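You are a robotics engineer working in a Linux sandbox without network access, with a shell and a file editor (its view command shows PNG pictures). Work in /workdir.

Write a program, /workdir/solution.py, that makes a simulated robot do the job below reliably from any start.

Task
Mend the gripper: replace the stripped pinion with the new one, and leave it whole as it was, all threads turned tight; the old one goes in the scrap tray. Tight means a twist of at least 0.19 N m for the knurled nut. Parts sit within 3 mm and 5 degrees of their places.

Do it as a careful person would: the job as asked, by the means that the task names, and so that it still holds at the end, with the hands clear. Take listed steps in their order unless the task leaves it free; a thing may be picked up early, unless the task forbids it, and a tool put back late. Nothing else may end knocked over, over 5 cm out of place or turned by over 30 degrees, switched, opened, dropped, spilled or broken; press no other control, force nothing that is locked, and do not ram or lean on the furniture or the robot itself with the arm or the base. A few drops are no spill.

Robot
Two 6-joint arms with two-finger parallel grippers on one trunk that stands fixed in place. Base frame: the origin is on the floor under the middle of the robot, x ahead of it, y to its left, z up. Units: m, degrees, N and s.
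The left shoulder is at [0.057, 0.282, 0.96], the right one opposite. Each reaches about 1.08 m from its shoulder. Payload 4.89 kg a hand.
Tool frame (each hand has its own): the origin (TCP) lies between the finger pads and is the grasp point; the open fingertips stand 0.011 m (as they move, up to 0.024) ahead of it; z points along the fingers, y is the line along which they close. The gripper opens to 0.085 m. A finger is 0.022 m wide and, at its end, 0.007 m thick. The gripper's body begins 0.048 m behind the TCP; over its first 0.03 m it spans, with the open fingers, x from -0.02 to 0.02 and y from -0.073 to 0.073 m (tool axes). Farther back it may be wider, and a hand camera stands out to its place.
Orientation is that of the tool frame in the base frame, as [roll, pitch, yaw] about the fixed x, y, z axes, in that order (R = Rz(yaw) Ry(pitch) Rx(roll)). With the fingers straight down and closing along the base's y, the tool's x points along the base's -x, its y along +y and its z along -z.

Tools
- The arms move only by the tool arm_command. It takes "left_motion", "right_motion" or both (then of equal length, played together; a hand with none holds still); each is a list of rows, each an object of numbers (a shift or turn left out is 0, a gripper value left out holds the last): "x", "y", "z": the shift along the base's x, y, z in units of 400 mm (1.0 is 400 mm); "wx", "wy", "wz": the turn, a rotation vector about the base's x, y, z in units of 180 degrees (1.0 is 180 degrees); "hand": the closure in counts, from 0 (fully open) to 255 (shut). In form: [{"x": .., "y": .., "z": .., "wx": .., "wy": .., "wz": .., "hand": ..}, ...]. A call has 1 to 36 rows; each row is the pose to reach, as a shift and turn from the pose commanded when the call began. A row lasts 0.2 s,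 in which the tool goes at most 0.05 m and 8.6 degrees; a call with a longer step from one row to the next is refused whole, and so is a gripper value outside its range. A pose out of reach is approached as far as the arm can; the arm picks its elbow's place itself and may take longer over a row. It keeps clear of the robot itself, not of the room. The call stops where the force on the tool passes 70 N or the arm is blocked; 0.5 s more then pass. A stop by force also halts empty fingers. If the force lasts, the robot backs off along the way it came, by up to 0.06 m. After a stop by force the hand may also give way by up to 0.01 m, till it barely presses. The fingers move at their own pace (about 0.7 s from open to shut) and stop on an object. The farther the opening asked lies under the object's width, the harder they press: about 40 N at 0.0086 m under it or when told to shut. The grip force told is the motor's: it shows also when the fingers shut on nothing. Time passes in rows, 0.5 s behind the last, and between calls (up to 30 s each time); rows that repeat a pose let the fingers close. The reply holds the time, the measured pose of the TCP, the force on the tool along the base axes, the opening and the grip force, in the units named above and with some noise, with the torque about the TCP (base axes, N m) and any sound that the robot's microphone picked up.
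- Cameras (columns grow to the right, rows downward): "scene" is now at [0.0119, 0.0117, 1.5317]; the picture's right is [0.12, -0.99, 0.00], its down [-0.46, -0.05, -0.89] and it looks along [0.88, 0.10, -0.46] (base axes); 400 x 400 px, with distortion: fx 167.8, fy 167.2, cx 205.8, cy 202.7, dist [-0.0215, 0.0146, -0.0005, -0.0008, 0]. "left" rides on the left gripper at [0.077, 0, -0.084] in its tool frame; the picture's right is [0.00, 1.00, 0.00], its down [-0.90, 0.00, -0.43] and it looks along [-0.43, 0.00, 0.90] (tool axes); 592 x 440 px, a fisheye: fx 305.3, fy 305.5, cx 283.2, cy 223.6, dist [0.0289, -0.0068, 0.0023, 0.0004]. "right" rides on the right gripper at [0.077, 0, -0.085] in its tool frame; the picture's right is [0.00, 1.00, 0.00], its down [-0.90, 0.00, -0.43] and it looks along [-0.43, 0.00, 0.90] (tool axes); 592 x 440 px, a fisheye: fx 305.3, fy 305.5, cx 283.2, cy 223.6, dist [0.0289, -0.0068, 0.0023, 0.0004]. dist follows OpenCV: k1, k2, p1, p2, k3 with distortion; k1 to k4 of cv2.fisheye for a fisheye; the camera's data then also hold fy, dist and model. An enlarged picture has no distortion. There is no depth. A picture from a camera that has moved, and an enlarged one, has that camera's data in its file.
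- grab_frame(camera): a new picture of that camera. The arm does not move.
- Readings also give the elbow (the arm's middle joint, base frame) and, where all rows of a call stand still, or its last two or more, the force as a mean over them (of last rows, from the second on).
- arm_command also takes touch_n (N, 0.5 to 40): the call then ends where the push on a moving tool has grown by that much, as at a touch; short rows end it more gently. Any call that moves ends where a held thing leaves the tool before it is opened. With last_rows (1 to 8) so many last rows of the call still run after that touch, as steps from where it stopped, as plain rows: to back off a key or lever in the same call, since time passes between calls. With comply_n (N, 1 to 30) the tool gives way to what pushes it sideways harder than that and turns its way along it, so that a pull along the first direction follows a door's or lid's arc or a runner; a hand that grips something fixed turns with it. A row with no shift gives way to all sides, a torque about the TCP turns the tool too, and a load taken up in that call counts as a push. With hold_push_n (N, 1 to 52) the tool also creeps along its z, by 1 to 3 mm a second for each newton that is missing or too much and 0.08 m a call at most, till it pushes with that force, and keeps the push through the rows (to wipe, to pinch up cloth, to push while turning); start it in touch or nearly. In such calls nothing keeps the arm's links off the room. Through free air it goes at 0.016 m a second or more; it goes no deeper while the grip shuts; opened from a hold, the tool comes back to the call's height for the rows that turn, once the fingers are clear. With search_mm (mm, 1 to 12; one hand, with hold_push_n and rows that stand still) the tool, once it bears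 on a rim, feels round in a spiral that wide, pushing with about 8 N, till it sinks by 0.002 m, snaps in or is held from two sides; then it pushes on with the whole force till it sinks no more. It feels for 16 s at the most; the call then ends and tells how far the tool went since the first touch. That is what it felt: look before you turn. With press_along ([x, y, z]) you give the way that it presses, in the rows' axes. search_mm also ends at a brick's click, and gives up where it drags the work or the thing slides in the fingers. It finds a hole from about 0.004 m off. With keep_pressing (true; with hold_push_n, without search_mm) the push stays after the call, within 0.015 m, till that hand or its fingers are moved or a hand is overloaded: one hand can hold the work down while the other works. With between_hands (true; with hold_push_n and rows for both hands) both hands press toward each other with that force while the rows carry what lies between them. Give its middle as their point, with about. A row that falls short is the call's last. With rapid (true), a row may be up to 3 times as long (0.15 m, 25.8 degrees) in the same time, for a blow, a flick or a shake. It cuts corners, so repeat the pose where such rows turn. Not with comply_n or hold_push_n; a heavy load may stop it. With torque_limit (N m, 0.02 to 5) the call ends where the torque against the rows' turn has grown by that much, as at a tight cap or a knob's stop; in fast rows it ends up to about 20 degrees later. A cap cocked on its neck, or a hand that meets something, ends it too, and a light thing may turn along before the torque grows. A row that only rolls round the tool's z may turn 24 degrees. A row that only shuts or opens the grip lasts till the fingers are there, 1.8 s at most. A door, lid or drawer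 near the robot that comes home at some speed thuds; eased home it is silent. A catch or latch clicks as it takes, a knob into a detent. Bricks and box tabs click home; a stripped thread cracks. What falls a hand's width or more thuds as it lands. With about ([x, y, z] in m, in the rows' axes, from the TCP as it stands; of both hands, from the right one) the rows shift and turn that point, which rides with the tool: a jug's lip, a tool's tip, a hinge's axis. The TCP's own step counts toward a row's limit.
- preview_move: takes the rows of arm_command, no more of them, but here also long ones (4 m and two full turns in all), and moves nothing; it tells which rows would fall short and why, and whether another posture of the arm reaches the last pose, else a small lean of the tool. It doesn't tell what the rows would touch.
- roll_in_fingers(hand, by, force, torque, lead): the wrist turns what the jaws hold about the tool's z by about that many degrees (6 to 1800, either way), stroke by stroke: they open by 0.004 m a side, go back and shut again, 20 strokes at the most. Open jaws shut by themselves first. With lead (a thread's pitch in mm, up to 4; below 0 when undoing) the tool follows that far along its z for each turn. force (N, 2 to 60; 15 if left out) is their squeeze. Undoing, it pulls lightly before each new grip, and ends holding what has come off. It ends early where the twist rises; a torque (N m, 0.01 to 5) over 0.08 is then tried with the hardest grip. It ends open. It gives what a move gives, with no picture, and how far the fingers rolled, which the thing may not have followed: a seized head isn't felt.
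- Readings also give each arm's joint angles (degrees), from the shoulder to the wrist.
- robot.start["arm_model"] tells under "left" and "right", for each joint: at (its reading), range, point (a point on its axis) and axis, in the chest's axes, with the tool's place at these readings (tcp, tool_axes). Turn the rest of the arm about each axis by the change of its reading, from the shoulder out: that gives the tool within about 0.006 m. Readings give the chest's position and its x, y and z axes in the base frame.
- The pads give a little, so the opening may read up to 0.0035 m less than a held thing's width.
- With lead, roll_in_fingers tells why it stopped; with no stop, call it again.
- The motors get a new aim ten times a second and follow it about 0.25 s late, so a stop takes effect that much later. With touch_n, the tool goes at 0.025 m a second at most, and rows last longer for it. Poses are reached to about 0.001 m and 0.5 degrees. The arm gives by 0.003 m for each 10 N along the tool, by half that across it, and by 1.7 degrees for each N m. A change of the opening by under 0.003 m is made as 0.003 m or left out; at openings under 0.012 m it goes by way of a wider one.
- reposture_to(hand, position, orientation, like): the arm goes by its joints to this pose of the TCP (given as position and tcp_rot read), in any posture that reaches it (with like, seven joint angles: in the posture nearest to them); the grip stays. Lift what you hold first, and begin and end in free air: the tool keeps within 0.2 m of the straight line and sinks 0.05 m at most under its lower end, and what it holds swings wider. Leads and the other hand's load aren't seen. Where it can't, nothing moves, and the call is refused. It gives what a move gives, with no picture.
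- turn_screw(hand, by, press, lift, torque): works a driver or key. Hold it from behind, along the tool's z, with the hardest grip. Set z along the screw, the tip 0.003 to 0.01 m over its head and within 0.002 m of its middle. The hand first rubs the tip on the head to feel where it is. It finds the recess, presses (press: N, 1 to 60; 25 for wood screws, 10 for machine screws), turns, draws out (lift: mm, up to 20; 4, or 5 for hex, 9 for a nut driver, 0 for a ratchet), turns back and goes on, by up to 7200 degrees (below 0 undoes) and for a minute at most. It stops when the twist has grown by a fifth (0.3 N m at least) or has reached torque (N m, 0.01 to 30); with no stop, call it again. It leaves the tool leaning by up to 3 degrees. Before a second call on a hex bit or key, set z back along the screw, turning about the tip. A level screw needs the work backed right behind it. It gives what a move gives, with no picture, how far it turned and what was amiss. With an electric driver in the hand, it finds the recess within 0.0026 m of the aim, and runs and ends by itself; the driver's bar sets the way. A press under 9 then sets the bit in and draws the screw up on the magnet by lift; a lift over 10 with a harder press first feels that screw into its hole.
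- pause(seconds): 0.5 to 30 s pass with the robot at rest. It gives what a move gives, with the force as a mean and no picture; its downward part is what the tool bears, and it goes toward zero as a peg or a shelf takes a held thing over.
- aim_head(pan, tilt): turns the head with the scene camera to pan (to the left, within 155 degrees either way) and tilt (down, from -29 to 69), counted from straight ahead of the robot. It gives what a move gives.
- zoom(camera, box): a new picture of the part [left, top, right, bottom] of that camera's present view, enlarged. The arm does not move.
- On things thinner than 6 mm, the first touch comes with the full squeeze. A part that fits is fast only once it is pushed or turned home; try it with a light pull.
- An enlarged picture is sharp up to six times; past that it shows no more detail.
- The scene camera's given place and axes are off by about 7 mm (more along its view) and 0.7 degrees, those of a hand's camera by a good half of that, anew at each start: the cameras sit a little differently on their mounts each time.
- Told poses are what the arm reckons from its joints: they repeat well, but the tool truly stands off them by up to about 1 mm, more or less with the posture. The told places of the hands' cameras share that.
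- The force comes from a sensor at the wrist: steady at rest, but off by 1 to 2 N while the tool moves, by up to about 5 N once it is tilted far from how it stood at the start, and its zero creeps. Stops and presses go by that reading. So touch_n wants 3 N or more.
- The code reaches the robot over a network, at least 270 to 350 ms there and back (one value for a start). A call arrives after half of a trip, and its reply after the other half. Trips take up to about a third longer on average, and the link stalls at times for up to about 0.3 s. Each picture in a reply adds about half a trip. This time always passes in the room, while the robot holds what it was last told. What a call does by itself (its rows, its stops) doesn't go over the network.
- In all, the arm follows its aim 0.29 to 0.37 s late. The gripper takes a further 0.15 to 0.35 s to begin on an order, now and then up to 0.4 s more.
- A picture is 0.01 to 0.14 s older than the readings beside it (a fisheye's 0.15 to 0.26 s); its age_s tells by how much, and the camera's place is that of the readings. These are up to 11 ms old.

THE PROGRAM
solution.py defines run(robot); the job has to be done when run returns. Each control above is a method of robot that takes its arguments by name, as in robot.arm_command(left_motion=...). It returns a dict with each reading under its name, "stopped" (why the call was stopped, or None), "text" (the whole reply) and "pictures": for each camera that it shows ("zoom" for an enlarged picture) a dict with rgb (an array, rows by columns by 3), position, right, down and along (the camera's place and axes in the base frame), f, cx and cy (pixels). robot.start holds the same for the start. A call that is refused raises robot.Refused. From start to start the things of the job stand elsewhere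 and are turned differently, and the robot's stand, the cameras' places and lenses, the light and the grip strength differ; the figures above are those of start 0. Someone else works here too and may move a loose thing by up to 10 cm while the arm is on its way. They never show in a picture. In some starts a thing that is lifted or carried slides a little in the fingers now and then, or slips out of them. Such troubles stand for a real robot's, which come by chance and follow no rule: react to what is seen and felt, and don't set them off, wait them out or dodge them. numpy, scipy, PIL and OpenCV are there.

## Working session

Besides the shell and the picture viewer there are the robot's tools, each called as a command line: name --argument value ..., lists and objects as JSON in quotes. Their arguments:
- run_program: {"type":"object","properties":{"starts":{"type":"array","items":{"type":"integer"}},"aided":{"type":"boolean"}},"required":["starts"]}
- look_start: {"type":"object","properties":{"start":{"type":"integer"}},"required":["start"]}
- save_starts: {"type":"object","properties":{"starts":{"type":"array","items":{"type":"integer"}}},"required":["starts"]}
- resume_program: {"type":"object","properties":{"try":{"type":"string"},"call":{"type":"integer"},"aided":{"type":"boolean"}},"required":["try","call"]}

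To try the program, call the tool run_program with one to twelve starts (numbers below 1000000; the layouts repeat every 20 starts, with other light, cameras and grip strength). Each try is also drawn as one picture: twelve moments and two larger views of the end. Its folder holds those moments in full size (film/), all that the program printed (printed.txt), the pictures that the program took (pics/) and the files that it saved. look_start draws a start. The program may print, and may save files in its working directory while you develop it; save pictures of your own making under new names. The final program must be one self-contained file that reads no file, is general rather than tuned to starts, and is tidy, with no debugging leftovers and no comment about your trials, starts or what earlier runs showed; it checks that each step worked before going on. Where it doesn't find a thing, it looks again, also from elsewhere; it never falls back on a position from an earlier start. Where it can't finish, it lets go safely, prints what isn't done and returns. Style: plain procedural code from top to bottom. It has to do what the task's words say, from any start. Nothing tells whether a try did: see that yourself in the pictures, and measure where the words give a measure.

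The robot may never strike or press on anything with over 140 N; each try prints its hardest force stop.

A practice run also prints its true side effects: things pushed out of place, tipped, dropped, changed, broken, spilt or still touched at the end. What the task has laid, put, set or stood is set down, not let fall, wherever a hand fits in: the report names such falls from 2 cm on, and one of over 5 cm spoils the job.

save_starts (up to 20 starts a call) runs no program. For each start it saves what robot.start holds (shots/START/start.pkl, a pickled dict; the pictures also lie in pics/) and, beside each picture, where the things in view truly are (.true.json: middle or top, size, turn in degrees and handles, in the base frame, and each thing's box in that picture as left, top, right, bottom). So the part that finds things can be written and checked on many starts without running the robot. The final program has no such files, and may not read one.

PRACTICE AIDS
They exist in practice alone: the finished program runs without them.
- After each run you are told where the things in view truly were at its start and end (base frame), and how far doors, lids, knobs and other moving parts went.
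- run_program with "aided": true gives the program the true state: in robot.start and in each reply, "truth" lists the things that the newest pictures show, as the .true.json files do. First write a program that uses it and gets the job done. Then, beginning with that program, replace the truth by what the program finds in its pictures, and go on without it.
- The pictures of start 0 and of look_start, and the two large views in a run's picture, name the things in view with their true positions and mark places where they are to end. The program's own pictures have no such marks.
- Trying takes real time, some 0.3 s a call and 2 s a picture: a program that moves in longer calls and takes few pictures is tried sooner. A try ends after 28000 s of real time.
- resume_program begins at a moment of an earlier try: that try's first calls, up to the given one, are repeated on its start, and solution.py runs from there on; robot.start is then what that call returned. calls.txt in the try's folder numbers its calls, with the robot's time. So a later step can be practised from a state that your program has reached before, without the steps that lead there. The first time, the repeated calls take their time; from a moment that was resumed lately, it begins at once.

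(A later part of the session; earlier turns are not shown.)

View /workdir/runs/002_start1/pics/000_scene.png

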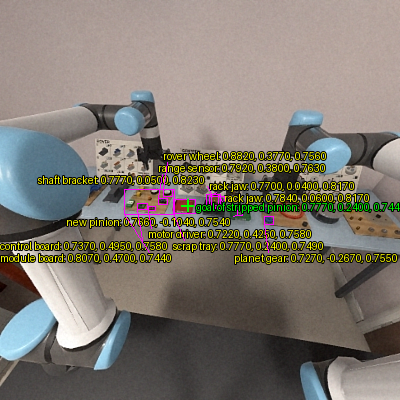

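View /workdir/runs/002_start1/pics/000_left.png

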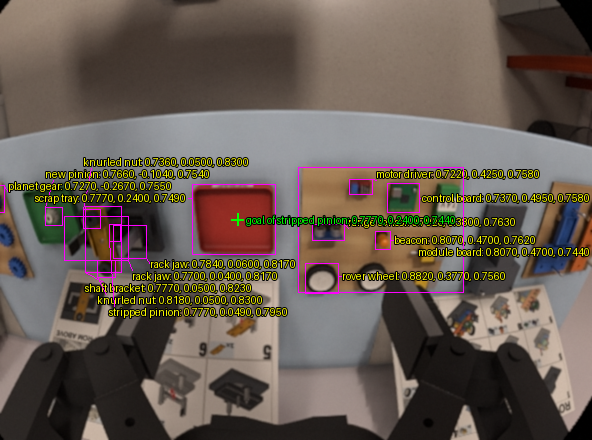

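```bash
cd /workdir; cat > tab.py <<'E'
import json,glob,pickle
for s in range(20):
    seen={}
    for c in ['scene','right','left']:
        d=json.load(open(f'shots/{s}/pics/000_{c}.true.json'))
        for t in d['things']:
            k=(t['name'],tuple(t.get('centre',t.get('top'))))
            seen[k]=t
    st=pickle.load(open(f'shots/{s}/start.pkl','rb'))
    print('---',s,st['left_position'],st['right_position'],st['head pan, tilt'],st['chest position'])
    for k,t in sorted(seen.items()):
        if any(w in k[0] for w in ['rack','pinion','bracket','nut','scrap','tray']):
            print('   ',k[0],k[1],t['size'],t['yaw'],t.get('foot_top_z'))
    print('    others:',[(k[0],k[1]) for k in sorted(seen) if not any(w in k[0] for w in ['rack','pinion','bracket','nut','scrap','tray'])])
E
python3 tab.py
```

```text
--- 0 [0.5556, 0.2765, 1.0756] [0.5337, -0.1733, 1.0095] [6.8, 27.6] [-0.0001, 0.0001, 0.96]
    grip scrap (0.877, 0.24, 0.744) [0.114, 0.104] -90.0 None
    knurled nut (0.918, 0.05, 0.83) [0.025, 0.025, 0.014] -90.0 [0.823, 0.837]
    new pinion (0.811, -0.096, 0.754) [0.031, 0.031, 0.021] -94.0 [0.744, 0.765]
    rack jaw (0.87, 0.04, 0.817) [0.079, 0.034, 0.07] 90.0 [0.782, 0.852]
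    rack jaw (0.884, 0.06, 0.817) [0.079, 0.034, 0.07] -90.0 [0.782, 0.852]
    shaft bracket (0.877, 0.05, 0.823) [0.032, 0.104, 0.013] -90.0 [0.817, 0.83]
    spares tray (0.811, -0.096, 0.749) [0.12, 0.11, 0.018] -94.0 [0.74, 0.758]
    others: [('motor driver', (0.822, 0.425, 0.758)), ('planet gear', (0.827, -0.267, 0.755))]
--- 1 [0.6587, 0.31, 1.0842] [0.5252, -0.1966, 1.0783] [8.5, 42.7] [-0.0, -0.0001, 0.96]
    grip scrap (0.777, 0.24, 0.744) [0.114, 0.104] -90.0 None
    knurled nut (0.736, 0.05, 0.83) [0.025, 0.025, 0.014] -90.0 [0.823, 0.837]
    knurled nut (0.818, 0.05, 0.83) [0.025, 0.025, 0.014] -90.0 [0.823, 0.837]
    new pinion (0.766, -0.104, 0.754) [0.031, 0.031, 0.021] -86.0 [0.744, 0.765]
    rack jaw (0.77, 0.04, 0.817) [0.079, 0.034, 0.07] 90.0 [0.782, 0.852]
    rack jaw (0.784, 0.06, 0.817) [0.079, 0.034, 0.07] -90.0 [0.782, 0.852]
    scrap tray (0.777, 0.24, 0.749) [0.12, 0.11, 0.018] -90.0 [0.74, 0.758]
    shaft bracket (0.777, 0.05, 0.823) [0.032, 0.104, 0.013] -90.0 [0.817, 0.83]
    stripped pinion (0.777, 0.049, 0.795) [0.031, 0.028, 0.021] 0.0 [0.784, 0.805]
    others: [('beacon', (0.807, 0.47, 0.762)), ('control board', (0.737, 0.495, 0.758)), ('module board', (0.807, 0.47, 0.744)), ('motor driver', (0.722, 0.425, 0.758)), ('planet gear', (0.727, -0.267, 0.755)), ('range sensor', (0.792, 0.38, 0.763)), ('rover wheel', (0.882, 0.377, 0.756))]
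--- 2 [0.5914, 0.3677, 1.0302] [0.5276, -0.1893, 1.0635] [5.4, 40.3] [0.0002, -0.0001, 0.96]
    grip scrap (0.727, 0.24, 0.744) [0.114, 0.104] -90.0 None
    knurled nut (0.686, 0.05, 0.83) [0.025, 0.025, 0.014] -90.0 [0.823, 0.837]
    knurled nut (0.768, 0.05, 0.83) [0.025, 0.025, 0.014] -90.0 [0.823, 0.837]
    new pinion (0.726, -0.148, 0.754) [0.031, 0.031, 0.021] -91.0 [0.744, 0.765]
    rack jaw (0.72, 0.04, 0.817) [0.079, 0.034, 0.07] 90.0 [0.782, 0.852]
    rack jaw (0.734, 0.06, 0.817) [0.079, 0.034, 0.07] -90.0 [0.782, 0.852]
    scrap tray (0.727, 0.24, 0.749) [0.12, 0.11, 0.018] -90.0 [0.74, 0.758]
    shaft bracket (0.727, 0.05, 0.823) [0.032, 0.104, 0.013] -90.0 [0.817, 0.83]
    stripped pinion (0.727, 0.049, 0.795) [0.031, 0.028, 0.021] 0.0 [0.784, 0.805]
    others: [('battery pack', (0.692, 0.57, 0.758)), ('beacon', (0.757, 0.47, 0.762)), ('control board', (0.687, 0.495, 0.758)), ('module board', (0.757, 0.47, 0.744)), ('motor driver', (0.672, 0.425, 0.758)), ('planet gear', (0.677, -0.267, 0.755)), ('range sensor', (0.742, 0.38, 0.763))]
--- 3 [0.623, 0.2947, 1.0445] [0.6703, -0.2806, 1.0135] [3.6, 33.7] [0.0, -0.0001, 0.96]
    grip scrap (0.777, 0.24, 0.744) [0.114, 0.104] -90.0 None
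    knurled nut (0.736, 0.05, 0.83) [0.025, 0.025, 0.014] -90.0 [0.823, 0.837]
    knurled nut (0.818, 0.05, 0.83) [0.025, 0.025, 0.014] -90.0 [0.823, 0.837]
    new pinion (0.734, -0.11, 0.754) [0.031, 0.031, 0.021] -70.0 [0.744, 0.765]
    rack jaw (0.77, 0.04, 0.817) [0.079, 0.034, 0.07] 90.0 [0.782, 0.852]
    rack jaw (0.784, 0.06, 0.817) [0.079, 0.034, 0.07] -90.0 [0.782, 0.852]
    shaft bracket (0.777, 0.05, 0.823) [0.032, 0.104, 0.013] -90.0 [0.817, 0.83]
    spares tray (0.734, -0.11, 0.749) [0.12, 0.11, 0.018] -70.0 [0.74, 0.758]
    stripped pinion (0.777, 0.049, 0.795) [0.031, 0.028, 0.021] 0.0 [0.784, 0.805]
    others: [('hand knob', (0.72, -0.465, 0.758)), ('motor driver', (0.722, 0.425, 0.758)), ('planet gear', (0.727, -0.267, 0.755)), ('planet gear', (0.807, -0.267, 0.755)), ('planet gear', (0.887, -0.267, 0.755)), ('ring gear', (0.835, -0.412, 0.755)), ('ring gear board', (0.807, -0.365, 0.744))]
--- 4 [0.5892, 0.1139, 1.09] [0.5896, -0.4033, 1.082] [-2.1, 43.7] [0.0002, 0.0, 0.96]
    grip scrap (0.777, 0.09, 0.744) [0.114, 0.104] -90.0 None
    knurled nut (0.736, -0.1, 0.83) [0.025, 0.025, 0.014] -90.0 [0.823, 0.837]
    knurled nut (0.818, -0.1, 0.83) [0.025, 0.025, 0.014] -90.0 [0.823, 0.837]
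    new pinion (0.74, -0.308, 0.754) [0.031, 0.031, 0.021] -89.0 [0.744, 0.765]
    rack jaw (0.77, -0.11, 0.817) [0.079, 0.034, 0.07] 90.0 [0.782, 0.852]
    rack jaw (0.784, -0.09, 0.817) [0.079, 0.034, 0.07] -90.0 [0.782, 0.852]
    scrap tray (0.777, 0.09, 0.749) [0.12, 0.11, 0.018] -90.0 [0.74, 0.758]
    shaft bracket (0.777, -0.1, 0.823) [0.032, 0.104, 0.013] -90.0 [0.817, 0.83]
    spares tray (0.74, -0.308, 0.749) [0.12, 0.11, 0.018] -89.0 [0.74, 0.758]
    stripped pinion (0.777, -0.101, 0.795) [0.031, 0.028, 0.021] 0.0 [0.784, 0.805]
    others: [('hand knob', (0.72, -0.615, 0.758)), ('motor driver', (0.722, 0.275, 0.758)), ('planet gear', (0.727, -0.417, 0.755)), ('planet gear', (0.807, -0.417, 0.755)), ('range sensor', (0.792, 0.23, 0.763)), ('ring gear board', (0.807, -0.515, 0.744))]
--- 5 [0.536, 0.1622, 1.0399] [0.664, -0.2986, 0.999] [-2.4, 39.6] [-0.0, -0.0, 0.9601]
    grip scrap (0.777, 0.09, 0.744) [0.114, 0.104] -90.0 None
    knurled nut (0.736, -0.1, 0.83) [0.025, 0.025, 0.014] -90.0 [0.823, 0.837]
    knurled nut (0.818, -0.1, 0.83) [0.025, 0.025, 0.014] -90.0 [0.823, 0.837]
    new pinion (0.766, -0.264, 0.754) [0.031, 0.031, 0.021] -91.0 [0.744, 0.765]
    rack jaw (0.77, -0.11, 0.817) [0.079, 0.034, 0.07] 90.0 [0.782, 0.852]
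    rack jaw (0.784, -0.09, 0.817) [0.079, 0.034, 0.07] -90.0 [0.782, 0.852]
    shaft bracket (0.777, -0.1, 0.823) [0.032, 0.104, 0.013] -90.0 [0.817, 0.83]
    spares tray (0.766, -0.264, 0.749) [0.12, 0.11, 0.018] -91.0 [0.74, 0.758]
    stripped pinion (0.777, -0.101, 0.795) [0.031, 0.028, 0.021] 0.0 [0.784, 0.805]
    others: [('gripper body', (0.777, -0.1, 0.785)), ('motor driver', (0.722, 0.275, 0.758)), ('planet gear', (0.727, -0.417, 0.755)), ('planet gear', (0.807, -0.417, 0.755)), ('planet gear', (0.887, -0.417, 0.755)), ('range sensor', (0.792, 0.23, 0.763)), ('ring gear board', (0.807, -0.515, 0.744))]
--- 6 [0.6146, 0.2015, 1.065] [0.6568, -0.343, 1.0242] [4.0, 29.7] [0.0, -0.0001, 0.9602]
    grip scrap (0.777, 0.19, 0.744) [0.114, 0.104] -90.0 None
    knurled nut (0.736, 0.0, 0.83) [0.025, 0.025, 0.014] -90.0 [0.823, 0.837]
    knurled nut (0.818, 0.0, 0.83) [0.025, 0.025, 0.014] -90.0 [0.823, 0.837]
    new pinion (0.736, -0.168, 0.754) [0.031, 0.031, 0.021] -93.0 [0.744, 0.765]
    rack jaw (0.77, -0.01, 0.817) [0.079, 0.034, 0.07] 90.0 [0.782, 0.852]
    rack jaw (0.784, 0.01, 0.817) [0.079, 0.034, 0.07] -90.0 [0.782, 0.852]
    scrap tray (0.777, 0.19, 0.749) [0.12, 0.11, 0.018] -90.0 [0.74, 0.758]
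    shaft bracket (0.777, 0.0, 0.823) [0.032, 0.104, 0.013] -90.0 [0.817, 0.83]
    spares tray (0.736, -0.168, 0.749) [0.12, 0.11, 0.018] -93.0 [0.74, 0.758]
    stripped pinion (0.777, -0.001, 0.795) [0.031, 0.028, 0.021] 0.0 [0.784, 0.805]
    others: [('hand knob', (0.72, -0.515, 0.758)), ('planet gear', (0.727, -0.317, 0.755)), ('planet gear', (0.807, -0.317, 0.755)), ('planet gear', (0.887, -0.317, 0.755)), ('ring gear', (0.835, -0.462, 0.755)), ('ring gear board', (0.807, -0.415, 0.744))]
--- 7 [0.5189, 0.2124, 1.0974] [0.7012, -0.3276, 1.0105] [5.2, 43.1] [-0.0001, 0.0001, 0.96]
    grip scrap (0.827, 0.14, 0.744) [0.114, 0.104] -90.0 None
    knurled nut (0.786, -0.05, 0.83) [0.025, 0.025, 0.014] -90.0 [0.823, 0.837]
    knurled nut (0.868, -0.05, 0.83) [0.025, 0.025, 0.014] -90.0 [0.823, 0.837]
    new pinion (0.821, -0.228, 0.754) [0.031, 0.031, 0.021] -106.0 [0.744, 0.765]
    rack jaw (0.82, -0.06, 0.817) [0.079, 0.034, 0.07] 90.0 [0.782, 0.852]
    rack jaw (0.834, -0.04, 0.817) [0.079, 0.034, 0.07] -90.0 [0.782, 0.852]
    shaft bracket (0.827, -0.05, 0.823) [0.032, 0.104, 0.013] -90.0 [0.817, 0.83]
    spares tray (0.821, -0.228, 0.749) [0.12, 0.11, 0.018] -106.0 [0.74, 0.758]
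    stripped pinion (0.827, -0.051, 0.795) [0.031, 0.028, 0.021] 0.0 [0.784, 0.805]
    others: [('gripper body', (0.827, -0.05, 0.785)), ('hand knob', (0.77, -0.565, 0.758)), ('planet gear', (0.777, -0.367, 0.755)), ('planet gear', (0.857, -0.367, 0.755)), ('planet gear', (0.937, -0.367, 0.755)), ('ring gear', (0.885, -0.512, 0.755)), ('ring gear board', (0.857, -0.465, 0.744))]
--- 8 [0.5756, 0.3577, 1.046] [0.6487, -0.2379, 1.0799] [9.1, 43.0] [-0.0, -0.0, 0.96]
    grip scrap (0.777, 0.29, 0.744) [0.114, 0.104] -90.0 None
    knurled nut (0.736, 0.1, 0.83) [0.025, 0.025, 0.014] -90.0 [0.823, 0.837]
    knurled nut (0.818, 0.1, 0.83) [0.025, 0.025, 0.014] -90.0 [0.823, 0.837]
    new pinion (0.759, -0.082, 0.754) [0.031, 0.031, 0.021] -99.0 [0.744, 0.765]
    rack jaw (0.77, 0.09, 0.817) [0.079, 0.034, 0.07] 90.0 [0.782, 0.852]
    rack jaw (0.784, 0.11, 0.817) [0.079, 0.034, 0.07] -90.0 [0.782, 0.852]
    scrap tray (0.777, 0.29, 0.749) [0.12, 0.11, 0.018] -90.0 [0.74, 0.758]
    shaft bracket (0.777, 0.1, 0.823) [0.032, 0.104, 0.013] -90.0 [0.817, 0.83]
    stripped pinion (0.777, 0.099, 0.795) [0.031, 0.028, 0.021] 0.0 [0.784, 0.805]
    others: [('control board', (0.737, 0.545, 0.758)), ('hand knob', (0.72, -0.415, 0.758)), ('motor driver', (0.722, 0.475, 0.758)), ('planet gear', (0.727, -0.217, 0.755)), ('planet gear', (0.807, -0.217, 0.755)), ('range sensor', (0.792, 0.43, 0.763)), ('ring gear board', (0.807, -0.315, 0.744))]
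--- 9 [0.6429, 0.3227, 1.0717] [0.5155, -0.2187, 1.0973] [3.4, 31.4] [-0.0, 0.0, 0.9598]
    grip scrap (0.777, 0.24, 0.744) [0.114, 0.104] -90.0 None
    knurled nut (0.736, 0.05, 0.83) [0.025, 0.025, 0.014] -90.0 [0.823, 0.837]
    knurled nut (0.818, 0.05, 0.83) [0.025, 0.025, 0.014] -90.0 [0.823, 0.837]
    new pinion (0.728, -0.139, 0.754) [0.031, 0.031, 0.021] -68.0 [0.744, 0.765]
    rack jaw (0.77, 0.04, 0.817) [0.079, 0.034, 0.07] 90.0 [0.782, 0.852]
    rack jaw (0.784, 0.06, 0.817) [0.079, 0.034, 0.07] -90.0 [0.782, 0.852]
    scrap tray (0.777, 0.24, 0.749) [0.12, 0.11, 0.018] -90.0 [0.74, 0.758]
    shaft bracket (0.777, 0.05, 0.823) [0.032, 0.104, 0.013] -90.0 [0.817, 0.83]
    stripped pinion (0.777, 0.049, 0.795) [0.031, 0.028, 0.021] 0.0 [0.784, 0.805]
    others: [('beacon', (0.807, 0.47, 0.762)), ('control board', (0.737, 0.495, 0.758)), ('module board', (0.807, 0.47, 0.744)), ('motor driver', (0.722, 0.425, 0.758)), ('planet gear', (0.727, -0.267, 0.755)), ('range sensor', (0.792, 0.38, 0.763)), ('rover wheel', (0.882, 0.377, 0.756))]
--- 10 [0.5358, 0.1647, 1.0635] [0.627, -0.3129, 0.9982] [10.4, 51.9] [0.0001, 0.0001, 0.9601]
    grip scrap (0.827, 0.14, 0.744) [0.114, 0.104] -90.0 None
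    knurled nut (0.786, -0.05, 0.83) [0.025, 0.025, 0.014] -90.0 [0.823, 0.837]
    knurled nut (0.868, -0.05, 0.83) [0.025, 0.025, 0.014] -90.0 [0.823, 0.837]
    new pinion (0.801, -0.249, 0.754) [0.031, 0.031, 0.021] -79.0 [0.744, 0.765]
    rack jaw (0.82, -0.06, 0.817) [0.079, 0.034, 0.07] 90.0 [0.782, 0.852]
    rack jaw (0.834, -0.04, 0.817) [0.079, 0.034, 0.07] -90.0 [0.782, 0.852]
    shaft bracket (0.827, -0.05, 0.823) [0.032, 0.104, 0.013] -90.0 [0.817, 0.83]
    spares tray (0.801, -0.249, 0.749) [0.12, 0.11, 0.018] -79.0 [0.74, 0.758]
    stripped pinion (0.827, -0.051, 0.795) [0.031, 0.028, 0.021] 0.0 [0.784, 0.805]
    others: [('gripper body', (0.827, -0.05, 0.785)), ('hand knob', (0.77, -0.565, 0.758)), ('planet gear', (0.777, -0.367, 0.755)), ('planet gear', (0.857, -0.367, 0.755)), ('planet gear', (0.937, -0.367, 0.755)), ('ring gear', (0.885, -0.512, 0.755)), ('ring gear board', (0.857, -0.465, 0.744))]
--- 11 [0.5562, 0.4054, 1.0454] [0.5228, -0.2016, 1.0464] [1.7, 38.5] [-0.0001, -0.0002, 0.96]
    grip scrap (0.827, 0.29, 0.744) [0.114, 0.104] -90.0 None
    knurled nut (0.786, 0.1, 0.83) [0.025, 0.025, 0.014] -90.0 [0.823, 0.837]
    new pinion (0.753, -0.054, 0.754) [0.031, 0.031, 0.021] -94.0 [0.744, 0.765]
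    rack jaw (0.82, 0.09, 0.817) [0.079, 0.034, 0.07] 90.0 [0.782, 0.852]
    rack jaw (0.834, 0.11, 0.817) [0.079, 0.034, 0.07] -90.0 [0.782, 0.852]
    scrap tray (0.827, 0.29, 0.749) [0.12, 0.11, 0.018] -90.0 [0.74, 0.758]
    shaft bracket (0.827, 0.1, 0.823) [0.032, 0.104, 0.013] -90.0 [0.817, 0.83]
    spares tray (0.753, -0.054, 0.749) [0.12, 0.11, 0.018] -94.0 [0.74, 0.758]
    stripped pinion (0.827, 0.099, 0.795) [0.031, 0.028, 0.021] 0.0 [0.784, 0.805]
    others: [('battery pack', (0.792, 0.62, 0.758)), ('beacon', (0.857, 0.52, 0.762)), ('control board', (0.787, 0.545, 0.758)), ('hand knob', (0.77, -0.415, 0.758)), ('motor driver', (0.772, 0.475, 0.758)), ('planet gear', (0.777, -0.217, 0.755)), ('range sensor', (0.842, 0.43, 0.763))]
--- 12 [0.6322, 0.2259, 1.0226] [0.7038, -0.3627, 1.0016] [9.7, 36.8] [-0.0001, 0.0001, 0.9602]
    grip scrap (0.777, 0.19, 0.744) [0.114, 0.104] -90.0 None
    knurled nut (0.736, 0.0, 0.83) [0.025, 0.025, 0.014] -90.0 [0.823, 0.837]
    knurled nut (0.818, 0.0, 0.83) [0.025, 0.025, 0.014] -90.0 [0.823, 0.837]
    new pinion (0.736, -0.203, 0.754) [0.031, 0.031, 0.021] -85.0 [0.744, 0.765]
    rack jaw (0.77, -0.01, 0.817) [0.079, 0.034, 0.07] 90.0 [0.782, 0.852]
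    rack jaw (0.784, 0.01, 0.817) [0.079, 0.034, 0.07] -90.0 [0.782, 0.852]
    shaft bracket (0.777, 0.0, 0.823) [0.032, 0.104, 0.013] -90.0 [0.817, 0.83]
    spares tray (0.736, -0.203, 0.749) [0.12, 0.11, 0.018] -85.0 [0.74, 0.758]
    stripped pinion (0.777, -0.001, 0.795) [0.031, 0.028, 0.021] 0.0 [0.784, 0.805]
    others: [('brass collar', (0.777, 0.0, 0.811)), ('hand knob', (0.72, -0.515, 0.758)), ('planet gear', (0.727, -0.317, 0.755)), ('planet gear', (0.807, -0.317, 0.755)), ('planet gear', (0.887, -0.317, 0.755)), ('ring gear', (0.835, -0.462, 0.755)), ('ring gear board', (0.807, -0.415, 0.744))]
--- 13 [0.5863, 0.1966, 1.0501] [0.6664, -0.3659, 1.094] [-8.8, 39.6] [-0.0002, -0.0002, 0.9602]
    grip scrap (0.877, 0.09, 0.744) [0.114, 0.104] -90.0 None
    knurled nut (0.836, -0.1, 0.83) [0.025, 0.025, 0.014] -90.0 [0.823, 0.837]
    new pinion (0.866, -0.259, 0.754) [0.031, 0.031, 0.021] -99.0 [0.744, 0.765]
    rack jaw (0.87, -0.11, 0.817) [0.079, 0.034, 0.07] 90.0 [0.782, 0.852]
    rack jaw (0.884, -0.09, 0.817) [0.079, 0.034, 0.07] -90.0 [0.782, 0.852]
    scrap tray (0.877, 0.09, 0.749) [0.12, 0.11, 0.018] -90.0 [0.74, 0.758]
    shaft bracket (0.877, -0.1, 0.823) [0.032, 0.104, 0.013] -90.0 [0.817, 0.83]
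    spares tray (0.866, -0.259, 0.749) [0.12, 0.11, 0.018] -99.0 [0.74, 0.758]
    stripped pinion (0.877, -0.101, 0.795) [0.031, 0.028, 0.021] 0.0 [0.784, 0.805]
    others: [('battery pack', (0.842, 0.42, 0.758)), ('control board', (0.837, 0.345, 0.758)), ('hand knob', (0.82, -0.615, 0.758)), ('motor driver', (0.822, 0.275, 0.758)), ('planet gear', (0.827, -0.417, 0.755)), ('planet gear', (0.907, -0.417, 0.755)), ('range sensor', (0.892, 0.23, 0.763))]
--- 14 [0.576, 0.2881, 1.0559] [0.5731, -0.1952, 1.0284] [9.2, 41.1] [0.0001, 0.0001, 0.9601]
    grip scrap (0.877, 0.24, 0.744) [0.114, 0.104] -90.0 None
    new pinion (0.875, -0.126, 0.754) [0.031, 0.031, 0.021] -97.0 [0.744, 0.765]
    rack jaw (0.87, 0.04, 0.817) [0.079, 0.034, 0.07] 90.0 [0.782, 0.852]
    rack jaw (0.884, 0.06, 0.817) [0.079, 0.034, 0.07] -90.0 [0.782, 0.852]
    scrap tray (0.877, 0.24, 0.749) [0.12, 0.11, 0.018] -90.0 [0.74, 0.758]
    shaft bracket (0.877, 0.05, 0.823) [0.032, 0.104, 0.013] -90.0 [0.817, 0.83]
    spares tray (0.875, -0.126, 0.749) [0.12, 0.11, 0.018] -97.0 [0.74, 0.758]
    others: [('control board', (0.837, 0.495, 0.758)), ('motor driver', (0.822, 0.425, 0.758)), ('planet gear', (0.827, -0.267, 0.755)), ('planet gear', (0.907, -0.267, 0.755)), ('range sensor', (0.892, 0.38, 0.763))]
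--- 15 [0.6294, 0.1522, 0.9924] [0.6557, -0.4285, 1.0144] [-13.3, 29.1] [0.0001, -0.0001, 0.96]
    grip scrap (0.877, 0.09, 0.744) [0.114, 0.104] -90.0 None
    knurled nut (0.836, -0.1, 0.83) [0.025, 0.025, 0.014] -90.0 [0.823, 0.837]
    knurled nut (0.918, -0.1, 0.83) [0.025, 0.025, 0.014] -90.0 [0.823, 0.837]
    new pinion (0.868, -0.3, 0.754) [0.031, 0.031, 0.021] -93.0 [0.744, 0.765]
    rack jaw (0.87, -0.11, 0.817) [0.079, 0.034, 0.07] 90.0 [0.782, 0.852]
    rack jaw (0.884, -0.09, 0.817) [0.079, 0.034, 0.07] -90.0 [0.782, 0.852]
    scrap tray (0.877, 0.09, 0.749) [0.12, 0.11, 0.018] -90.0 [0.74, 0.758]
    shaft bracket (0.877, -0.1, 0.823) [0.032, 0.104, 0.013] -90.0 [0.817, 0.83]
    spares tray (0.868, -0.3, 0.749) [0.12, 0.11, 0.018] -93.0 [0.74, 0.758]
    stripped pinion (0.877, -0.101, 0.795) [0.031, 0.028, 0.021] 0.0 [0.784, 0.805]
    others: [('control board', (0.837, 0.345, 0.758)), ('hand knob', (0.82, -0.615, 0.758)), ('motor driver', (0.822, 0.275, 0.758)), ('planet gear', (0.827, -0.417, 0.755)), ('planet gear', (0.907, -0.417, 0.755)), ('range sensor', (0.892, 0.23, 0.763))]
--- 16 [0.6147, 0.2833, 1.025] [0.6506, -0.2842, 1.0806] [2.4, 45.3] [0.0001, -0.0, 0.9599]
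    grip scrap (0.727, 0.19, 0.744) [0.114, 0.104] -90.0 None
    knurled nut (0.686, 0.0, 0.83) [0.025, 0.025, 0.014] -90.0 [0.823, 0.837]
    knurled nut (0.768, 0.0, 0.83) [0.025, 0.025, 0.014] -90.0 [0.823, 0.837]
    new pinion (0.661, -0.158, 0.754) [0.031, 0.031, 0.021] -74.0 [0.744, 0.765]
    rack jaw (0.72, -0.01, 0.817) [0.079, 0.034, 0.07] 90.0 [0.782, 0.852]
    rack jaw (0.734, 0.01, 0.817) [0.079, 0.034, 0.07] -90.0 [0.782, 0.852]
    scrap tray (0.727, 0.19, 0.749) [0.12, 0.11, 0.018] -90.0 [0.74, 0.758]
    shaft bracket (0.727, 0.0, 0.823) [0.032, 0.104, 0.013] -90.0 [0.817, 0.83]
    stripped pinion (0.727, -0.001, 0.795) [0.031, 0.028, 0.021] 0.0 [0.784, 0.805]
    others: [('beacon', (0.757, 0.42, 0.762)), ('control board', (0.687, 0.445, 0.758)), ('module board', (0.757, 0.42, 0.744)), ('motor driver', (0.672, 0.375, 0.758)), ('planet gear', (0.677, -0.317, 0.755)), ('planet gear', (0.757, -0.317, 0.755)), ('range sensor', (0.742, 0.33, 0.763))]
--- 17 [0.5234, 0.2015, 1.0258] [0.6418, -0.2006, 1.0655] [0.1, 41.2] [0.0002, -0.0001, 0.96]
    grip scrap (0.877, 0.24, 0.744) [0.114, 0.104] -90.0 None
    knurled nut (0.836, 0.05, 0.83) [0.025, 0.025, 0.014] -90.0 [0.823, 0.837]
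    knurled nut (0.918, 0.05, 0.83) [0.025, 0.025, 0.014] -90.0 [0.823, 0.837]
    new pinion (0.859, -0.143, 0.754) [0.031, 0.031, 0.021] -70.0 [0.744, 0.765]
    rack jaw (0.87, 0.04, 0.817) [0.079, 0.034, 0.07] 90.0 [0.782, 0.852]
    rack jaw (0.884, 0.06, 0.817) [0.079, 0.034, 0.07] -90.0 [0.782, 0.852]
    shaft bracket (0.877, 0.05, 0.823) [0.032, 0.104, 0.013] -90.0 [0.817, 0.83]
    spares tray (0.859, -0.143, 0.749) [0.12, 0.11, 0.018] -70.0 [0.74, 0.758]
    stripped pinion (0.877, 0.049, 0.795) [0.031, 0.028, 0.021] 0.0 [0.784, 0.805]
    others: [('hand knob', (0.82, -0.465, 0.758)), ('planet gear', (0.827, -0.267, 0.755)), ('planet gear', (0.907, -0.267, 0.755)), ('ring gear board', (0.907, -0.365, 0.744))]
--- 18 [0.5557, 0.293, 1.0541] [0.5331, -0.1734, 1.0429] [9.9, 31.8] [0.0001, 0.0, 0.9599]
    grip scrap (0.777, 0.24, 0.744) [0.114, 0.104] -90.0 None
    knurled nut (0.736, 0.05, 0.83) [0.025, 0.025, 0.014] -90.0 [0.823, 0.837]
    new pinion (0.773, -0.129, 0.754) [0.031, 0.031, 0.021] -88.0 [0.744, 0.765]
    rack jaw (0.77, 0.04, 0.817) [0.079, 0.034, 0.07] 90.0 [0.782, 0.852]
    rack jaw (0.784, 0.06, 0.817) [0.079, 0.034, 0.07] -90.0 [0.782, 0.852]
    scrap tray (0.777, 0.24, 0.749) [0.12, 0.11, 0.018] -90.0 [0.74, 0.758]
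    shaft bracket (0.777, 0.05, 0.823) [0.032, 0.104, 0.013] -90.0 [0.817, 0.83]
    spares tray (0.773, -0.129, 0.749) [0.12, 0.11, 0.018] -88.0 [0.74, 0.758]
    others: [('beacon', (0.807, 0.47, 0.762)), ('control board', (0.737, 0.495, 0.758)), ('gripper body', (0.777, 0.05, 0.785)), ('module board', (0.807, 0.47, 0.744)), ('motor driver', (0.722, 0.425, 0.758)), ('planet gear', (0.727, -0.267, 0.755)), ('planet gear', (0.807, -0.267, 0.755)), ('range sensor', (0.792, 0.38, 0.763))]
--- 19 [0.6026, 0.2885, 1.0326] [0.5801, -0.1898, 1.0323] [11.7, 48.2] [0.0, -0.0002, 0.9599]
    grip scrap (0.727, 0.24, 0.744) [0.114, 0.104] -90.0 None
    knurled nut (0.686, 0.05, 0.83) [0.025, 0.025, 0.014] -90.0 [0.823, 0.837]
    knurled nut (0.768, 0.05, 0.83) [0.025, 0.025, 0.014] -90.0 [0.823, 0.837]
    new pinion (0.71, -0.131, 0.754) [0.031, 0.031, 0.021] -78.0 [0.744, 0.765]
    rack jaw (0.72, 0.04, 0.817) [0.079, 0.034, 0.07] 90.0 [0.782, 0.852]
    rack jaw (0.734, 0.06, 0.817) [0.079, 0.034, 0.07] -90.0 [0.782, 0.852]
    scrap tray (0.727, 0.24, 0.749) [0.12, 0.11, 0.018] -90.0 [0.74, 0.758]
    shaft bracket (0.727, 0.05, 0.823) [0.032, 0.104, 0.013] -90.0 [0.817, 0.83]
    spares tray (0.71, -0.131, 0.749) [0.12, 0.11, 0.018] -78.0 [0.74, 0.758]
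    stripped pinion (0.727, 0.049, 0.795) [0.031, 0.028, 0.021] 0.0 [0.784, 0.805]
    others: [('beacon', (0.757, 0.47, 0.762)), ('control board', (0.687, 0.495, 0.758)), ('motor driver', (0.672, 0.425, 0.758)), ('planet gear', (0.677, -0.267, 0.755)), ('planet gear', (0.757, -0.267, 0.755)), ('range sensor', (0.742, 0.38, 0.763))]
```

```bash
mkdir -p /workdir/dev; cd /workdir; cat > dev/base.py <<'E'
import numpy as np, cv2, pickle
from scipy.spatial.transform import Rotation as Rot

DOWN = np.array([[-1.,0,0],[0,1,0],[0,0,-1]])
S = {}
def rz(d): return Rot.from_euler('z', d, degrees=True).as_matrix()
def ry(d): return Rot.from_euler('y', d, degrees=True).as_matrix()
def rx(d): return Rot.from_euler('x', d, degrees=True).as_matrix()
def pose(hand):
    r = S['last']
    return np.array(r[hand+'_position']), Rot.from_euler('xyz', r[hand+'_tcp_rot'], degrees=True).as_matrix()
def note(r):
    if 'left_position' in r: S['last'] = r
    return r
def move(robot, hand, p, R=None, grip=None, step=0.04, astep=8.0, hold=0, **kw):
    while True:
        p0, R0 = pose(hand)
        if R is None: R = R0
        d = np.array(p) - p0
        w = Rot.from_matrix(R @ R0.T).as_rotvec(degrees=True)
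        n = max(1, int(np.ceil(max(np.linalg.norm(d)/step, np.linalg.norm(w)/astep))))
        m = min(n, 36-hold)
        rows = []
        for i in list(range(1, m+1)) + [m]*hold:
            f = i/n
            row = dict(zip(['x','y','z','wx','wy','wz'], [float(v) for v in list(d*f/0.4)+list(w*f/180)]))
            if grip is not None: row['hand'] = grip
            rows.append(row)
        r = note(robot.arm_command(**{hand+'_motion': rows}, **kw))
        if m == n or r['stopped']: return r
def keep(name, pic):
    cv2.imwrite(name+'.png', pic['rgb'][:,:,::-1])
    pickle.dump(pic, open(name+'.pkl','wb'))
E
cat > dev/e1.py <<'E'
def run(robot):
    note(robot.start)
    G = np.array([0.777,0.05,0.83])
    r = robot.aim_head(pan=4, tilt=42); print(r['text']); print(r.keys())
    r = robot.zoom(camera='scene', box=[150,140,260,250]); print(r['text'], r.keys())
    r = move(robot,'left',[0.80,0.05,0.98],DOWN); print(r['text'], r.keys(), r.get('pictures',{}).keys())
    r = robot.grab_frame(camera='left'); print(r['text'])
    r = robot.zoom(camera='left', box=[190,110,390,310]); print({k:v for k,v in r['pictures']['zoom'].items() if k!='rgb'}, r['pictures']['zoom']['rgb'].shape)
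    r = move(robot,'left',[0.80,0.05,0.92],DOWN)
    r = robot.zoom(camera='left', box=[190,110,390,310])
    r = move(robot,'left',[0.85,0.05,0.92],DOWN)
    r = robot.zoom(camera='left', box=[180,0,400,220])
    r = move(robot,'left',[0.80,0.05,1.0],DOWN)
    r = move(robot,'left',[0.80,0.05,1.05],ry(-35)@DOWN)
    r = robot.zoom(camera='left', box=[140,60,440,360])
    r = move(robot,'left',[0.777,0.05,0.98],rz(-90)@DOWN); print(r['text'])
    r = move(robot,'left',[0.777,0.07,0.91],rz(-90)@DOWN); print(r['text'])
    r = robot.zoom(camera='left', box=[180,110,390,320])
    r = move(robot,'left',[0.777,0.14,0.90],rx(-30)@rz(-90)@DOWN); print(r['text'])
    r = robot.zoom(camera='left', box=[180,110,390,320])
E
cat dev/base.py dev/e1.py > solution.py
```

```text
(no output)
```

run_program --starts '[1]' --aided true

```text
start 1: the program ran to its end; ended at 23 s after 17 calls; force stops 0; side effects: none; picture: runs/003_start1/film.png
truly, at the start (base frame, m): rack jaw middle [0.784, 0.06, 0.817], turned -90.0 degrees; rack jaw middle [0.77, 0.04, 0.817], turned 90.0 degrees; new pinion middle [0.766, -0.104, 0.754], turned -86.0 degrees; shaft bracket middle [0.777, 0.05, 0.823], turned -90.0 degrees; knurled nut middle [0.736, 0.05, 0.83], turned -90.0 degrees; knurled nut middle [0.818, 0.05, 0.83], turned -90.0 degrees; stripped pinion middle [0.777, 0.049, 0.795], turned 0.0 degrees; grip scrap top [0.777, 0.24, 0.744], turned -90.0 degrees; motor driver middle [0.722, 0.425, 0.758], turned -90.0 degrees; range sensor middle [0.792, 0.38, 0.763], turned -90.0 degrees; scrap tray middle [0.777, 0.24, 0.749], turned -90.0 degrees; control board middle [0.737, 0.495, 0.758], turned -90.0 degrees; planet gear middle [0.727, -0.267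, 0.755], turned -90.0 degrees; beacon middle [0.807, 0.47, 0.762], turned -90.0 degrees; rover wheel middle [0.882, 0.377, 0.756], turned -90.0 degrees; module board middle [0.807, 0.47, 0.744], turned -90.0 degrees
truly, at the end (base frame, m): rack jaw middle [0.784, 0.06, 0.817], turned -90.0 degrees; rack jaw middle [0.77, 0.04, 0.817], turned 90.0 degrees; new pinion middle [0.766, -0.104, 0.754], turned -86.0 degrees; shaft bracket middle [0.777, 0.05, 0.823], turned -90.0 degrees; knurled nut middle [0.736, 0.05, 0.83], turned -90.0 degrees; knurled nut middle [0.818, 0.05, 0.83], turned -90.0 degrees; stripped pinion middle [0.777, 0.049, 0.795], turned 0.0 degrees; grip scrap top [0.777, 0.24, 0.744], turned -90.0 degrees; gripper body middle [0.777, 0.05, 0.785], turned -90.0 degrees; scrap tray middle [0.777, 0.24, 0.749], turned -90.0 degrees; leaflet middle [0.985, 0.095, 0.873], turned -90.0 degrees; range sensor middle [0.792, 0.38, 0.763], turned -90.0 degrees; spares tray middle [0.766, -0.104, 0.749], turned -86.0 degrees; rover wheel middle [0.882, 0.377, 0.756], turned -90.0 degrees; motor driver middle [0.722, 0.425, 0.758], turned -90.0 degrees; beacon middle [0.807, 0.47, 0.762], turned -90.0 degrees
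4.297e-01,  9.000e-04, -9.029e-01]), 'f': 834.4, 'cx': 274.2, 'cy': 338.7, 'age_s': 0.189} (592, 592, 3)
clock: 18.8
left_position: [0.7776, 0.0497, 0.9798]
left_tcp_rot: [179.9, 0.3, 90.2]
left_wrist_force: [-0.3, -0.2, -0.5]
left_torque: [0.05, -0.07, 0.01]
left_grip_width: 0.0851
left_gripper_force: 0.1
left_joint angles: [17.7, 45.8, 0.0, 49.2, 95.3, 89.8, -72.1]
left_elbow: [0.3482, 0.3209, 1.2561]
right_position: [0.5252, -0.1966, 1.0783]
right_tcp_rot: [180.0, 0.1, -180.0]
right_wrist_force: [0.2, 0.2, -0.4]
right_torque: [-0.03, 0.02, -0.01]
right_grip_width: 0.0851
right_gripper_force: 0.1
right_joint angles: [10.6, 1.5, 0.0, 98.0, 99.5, 90.0, 10.6]
right_elbow: [0.0701, -0.4109, 1.3849]
left joints allow a turn about the tool's z of: [100.0, -240.0]
chest position: [-0.0, -0.0001, 0.96]
chest axes: [[1.0, -0.0001, 0.0], [0.0001, 1.0, 0.0], [0.0, 0.0, 1.0]]
head pan, tilt: [4.1, 41.9]
clock: 20.1
left_position: [0.7768, 0.0698, 0.91]
left_tcp_rot: [179.9, 0.1, 89.8]
left_wrist_force: [-0.4, -0.9, -0.2]
left_torque: [0.13, -0.09, -0.01]
left_grip_width: 0.0851
left_gripper_force: 0.1
left_joint angles: [16.3, 46.3, 0.0, 58.8, 105.2, 89.9, -73.9]
left_elbow: [0.3531, 0.3271, 1.2539]
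right_position: [0.5252, -0.1966, 1.0784]
right_tcp_rot: [180.0, 0.1, -180.0]
right_wrist_force: [0.0, -0.1, 0.0]
right_torque: [0.03, 0.0, 0.0]
right_grip_width: 0.0851
right_gripper_force: 0.1
right_joint angles: [10.6, 1.5, 0.0, 97.9, 99.5, 90.0, 10.5]
right_elbow: [0.0701, -0.4109, 1.3849]
left joints allow a turn about the tool's z of: [100.0, -240.0]
chest position: [-0.0, -0.0001, 0.96]
chest axes: [[1.0, 0.0, 0.0], [0.0, 1.0, 0.0], [0.0, 0.0, 1.0]]
head pan, tilt: [4.1, 41.9]
clock: 22.7
left_position: [0.7764, 0.1401, 0.8996]
left_tcp_rot: [-179.7, 29.8, 90.2]
left_wrist_force: [0.2, 0.5, -0.7]
left_torque: [-0.11, 0.02, -0.03]
left_grip_width: 0.0851
left_gripper_force: 0.0
left_joint angles: [2.0, 40.0, 0.0, 77.0, 117.9, 60.2, -87.6]
left_elbow: [0.3331, 0.4031, 1.286]
right_position: [0.5253, -0.1967, 1.0782]
right_tcp_rot: [180.0, 0.0, -179.9]
right_wrist_force: [-0.1, -0.1, -0.3]
right_torque: [-0.01, -0.04, 0.0]
right_grip_width: 0.0851
right_gripper_force: 0.2
right_joint angles: [10.6, 1.5, 0.0, 98.0, 99.5, 90.0, 10.5]
right_elbow: [0.0701, -0.4109, 1.3849]
left joints allow a turn about the tool's z of: [80.0, -260.0]
chest position: [-0.0, -0.0001, 0.96]
chest axes: [[1.0, 0.0001, 0.0], [-0.0001, 1.0, 0.0], [0.0, 0.0, 1.0]]
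head pan, tilt: [4.1, 41.9]
```

```bash
cd /workdir; ls -R runs/003_start1; cat runs/003_start1/calls.txt; head -c 5000 runs/003_start1/printed.txt
```

```text
runs/003_start1:
calls.txt
film
film.png
pics
printed.txt
solution.py

runs/003_start1/film:
00_0s.png
01_0s.png
02_5s.png
03_5s.png
04_5s.png
05_11s.png
06_11s.png
07_19s.png
08_19s.png
09_19s.png
10_23s.png
11_23s.png

runs/003_start1/pics:
000_left.json
000_left.png
000_right.json
000_right.png
000_scene.json
000_scene.png
002_zoom.json
002_zoom.png
005_left.json
005_left.png
006_zoom.json
006_zoom.png
008_zoom.json
008_zoom.png
011_zoom.json
011_zoom.png
014_zoom.json
014_zoom.png
018_zoom.json
018_zoom.png
020_zoom.json
020_zoom.png
1 1.3 s aim_head
2 1.6 s zoom
3 5.3 s arm_command
4 5.7 s grab_frame
5 6.3 s zoom
6 8.7 s arm_command
7 9.1 s zoom
8 10.7 s arm_command
9 11.0 s zoom
10 12.8 s arm_command
11 14.8 s arm_command
12 15.2 s zoom
13 18.8 s arm_command
14 20.1 s arm_command
15 20.5 s zoom
16 22.7 s arm_command
17 23.1 s zoom
clock: 1.3
left_position: [0.6587, 0.31, 1.0842]
left_tcp_rot: [-180.0, 0.0, -180.0]
left_wrist_force: [0.0, 0.0, -0.1]
left_torque: [0.0, -0.01, 0.0]
left_grip_width: 0.0851
left_gripper_force: 0.1
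left_joint angles: [-2.3, 14.3, 0.0, 82.4, 96.7, 90.0, -2.3]
left_elbow: [0.165, 0.4172, 1.3719]
right_position: [0.5252, -0.1966, 1.0783]
right_tcp_rot: [180.0, 0.0, -180.0]
right_wrist_force: [-0.1, 0.1, -0.1]
right_torque: [-0.02, -0.01, 0.0]
right_grip_width: 0.0851
right_gripper_force: 0.0
right_joint angles: [10.6, 1.5, 0.0, 97.9, 99.5, 90.0, 10.6]
right_elbow: [0.0701, -0.4109, 1.3849]
chest position: [-0.0, -0.0001, 0.96]
chest axes: [[1.0, 0.0, 0.0], [0.0, 1.0, 0.0], [0.0, 0.0, 1.0]]
head pan, tilt: [4.1, 41.9]
dict_keys(['stopped', 'text', 'clock', 'left_position', 'left_tcp_rot', 'left_wrist_force', 'left_torque', 'left_grip_width', 'left_gripper_force', 'left_joint angles', 'left_elbow', 'right_position', 'right_tcp_rot', 'right_wrist_force', 'right_torque', 'right_grip_width', 'right_gripper_force', 'right_joint angles', 'right_elbow', 'chest position', 'chest axes', 'head pan, tilt', 'truth', 'pictures'])
3.61 times; it has an f, cx and cy of its own dict_keys(['stopped', 'text', '3.61 times; it has an f, cx and cy of its own', 'truth', 'pictures'])
clock: 5.3
left_position: [0.7997, 0.0509, 0.9806]
left_tcp_rot: [-180.0, 0.0, -180.0]
left_wrist_force: [-0.4, -0.5, -0.4]
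left_torque: [0.08, -0.04, -0.02]
left_grip_width: 0.0851
left_gripper_force: 0.1
left_joint angles: [17.2, 49.7, 0.0, 42.1, 91.8, 90.0, 17.2]
left_elbow: [0.368, 0.3182, 1.2348]
right_position: [0.5252, -0.1966, 1.0783]
right_tcp_rot: [180.0, 0.0, -180.0]
right_wrist_force: [0.0, -0.3, -0.2]
right_torque: [0.04, -0.01, -0.03]
right_grip_width: 0.0851
right_gripper_force: 0.1
right_joint angles: [10.6, 1.5, 0.0, 97.9, 99.5, 90.0, 10.6]
right_elbow: [0.0701, -0.4109, 1.3849]
left joints allow a turn about the tool's z of: [190.0, -150.0]
chest position: [-0.0, -0.0001, 0.96]
chest axes: [[1.0, 0.0, 0.0], [0.0, 1.0, 0.0], [0.0, 0.0, 1.0]]
head pan, tilt: [4.1, 41.9] dict_keys(['stopped', 'text', 'clock', 'left_position', 'left_tcp_rot', 'left_wrist_force', 'left_torque', 'left_grip_width', 'left_gripper_force', 'left_joint angles', 'left_elbow', 'right_position', 'right_tcp_rot', 'right_wrist_force', 'right_torque', 'right_grip_width', 'right_gripper_force', 'right_joint angles', 'right_elbow', "left joints allow a turn about the tool's z of", 'chest position', 'chest axes', 'head pan, tilt', 'truth', 'pictures']) dict_keys([])
taken
{'position': array([0.724 , 0.0514, 1.0655]), 'right': array([-8.e-04,  1.e+00,  6.e-04]), 'down': array([9.029e-01, 4.000e-04, 4.297e-01]), 'along': array([ 4.297e-01,  9.000e-04, -9.029e-01]), 'f': 834.4, 'cx': 274.2, 'cy': 338.7, 'age_s': 0.189} (592, 592, 3)
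clock: 18.8
left_position: [0.7776, 0.0497, 0.9798]
left_tcp_rot: [179.9, 0.3, 90.2]
left_wrist_force: [-0.3, -0.2, -0.5]
left_torque: [0.05, -0.07, 0.01]
left_grip_width: 0.0851
left_gripper_force: 0.1
left_joint angles: [17.7, 45.8, 0.0, 49.2, 95.3, 89.8, -72.1]
left_elbow: [0.3482, 0.3209, 1.2561]
right_position: [0.5252, -0.1966, 1.0783]
right_tcp_rot: [180.0, 0.1, -180.0]
right_wrist_force: [0.2, 0.2, -0.4]
right_torque: [-0.03, 0.02, -0.01]
right_grip_width: 0.0851
right_gripper_force: 0.1
right_joint angles: [10.6, 1.5, 0.0, 98.0, 99.5, 90.0, 10.6]
right_elbow: [0.0701, -0.4109, 1.3849]
left joints allow a turn about the tool's z of: [100.0, -240.0]
chest position: [-0.0, -0.0001, 0.96]
chest axes: [[1.0, -0.0001, 0.0], [0.0001, 1.0, 0.0], [0.0, 0.0, 1.0]]
head pan, tilt: [4.1, 41.9]
clock: 20.1
left_position: [0.7768, 0.0698, 0.91]
left_tcp_rot: [179.9, 0.1, 89.8]
left_wrist_force: [-0.4, -0.9, -0.2]
left_torque: [0.13, -0.09, -0.01]
left_grip_width: 0.0851
left_gripper_force: 0.1
left_joint angles: [16.3, 46.3, 0.0, 58.8, 105.2, 89.9, -73.9]
left_elbow: [0.3531, 0.3271, 1.2539]
right_position: [0.5252, -0.1966, 1.0784]
right_tcp_rot: [180.0, 0.1, -180.0]
right_wrist_force: [0.0, -0.1, 0.0]
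right_torque: [0.03, 0.0, 0.0]
right_grip_width: 0.0851
right_gripper_force: 0.1
right_joint angles: [10.6, 1.5, 0.0, 97.9, 99.5, 90.0, 10.5]
right_elbow: [0.0701, -0.4109, 1.3849]
left joints allow a turn about the tool's z of: [100.0, -240.0]
chest position: [-0.0, -0.0001, 0.96]
chest axes: [[1.0, 0.0, 0.0], [0.0, 1.0, 0.0], [0.0, 0.0, 1.0]]
head pan, tilt: [4.1, 41.9]
clock: 22.7
left_position: [0.7764, 0.1401, 0.8996]
left_tcp_rot: [-179.7, 29.8, 90.2]
left_wrist_force: [0.2, 0.5, -0.7]
left_torque: [-0.11, 0.02, -0.03]
left_grip_width: 0.0851
left_gripper_force: 0.0
left_joint angles: [2.0, 40.0, 0.0, 77.0, 117.9, 60.2, -87.6]
left_elbow: [0.3331, 0.4031, 1.286]
right_position: [0.5253, -0.1967, 1.0782]
right_tcp_rot: [180.0, 0.0, -179.9]
right_wrist_force: [-0.1, -0.1, -0.3]
right_torque: [-0.01, -0.04, 0.0]
right_grip_width: 0.0851
right_gripper_force: 0.2
right_joint angles: [10.6, 1.5, 0.0, 98.0, 99.5, 90.0, 10.5]
right_elbow: [0.0701, -0.410
```

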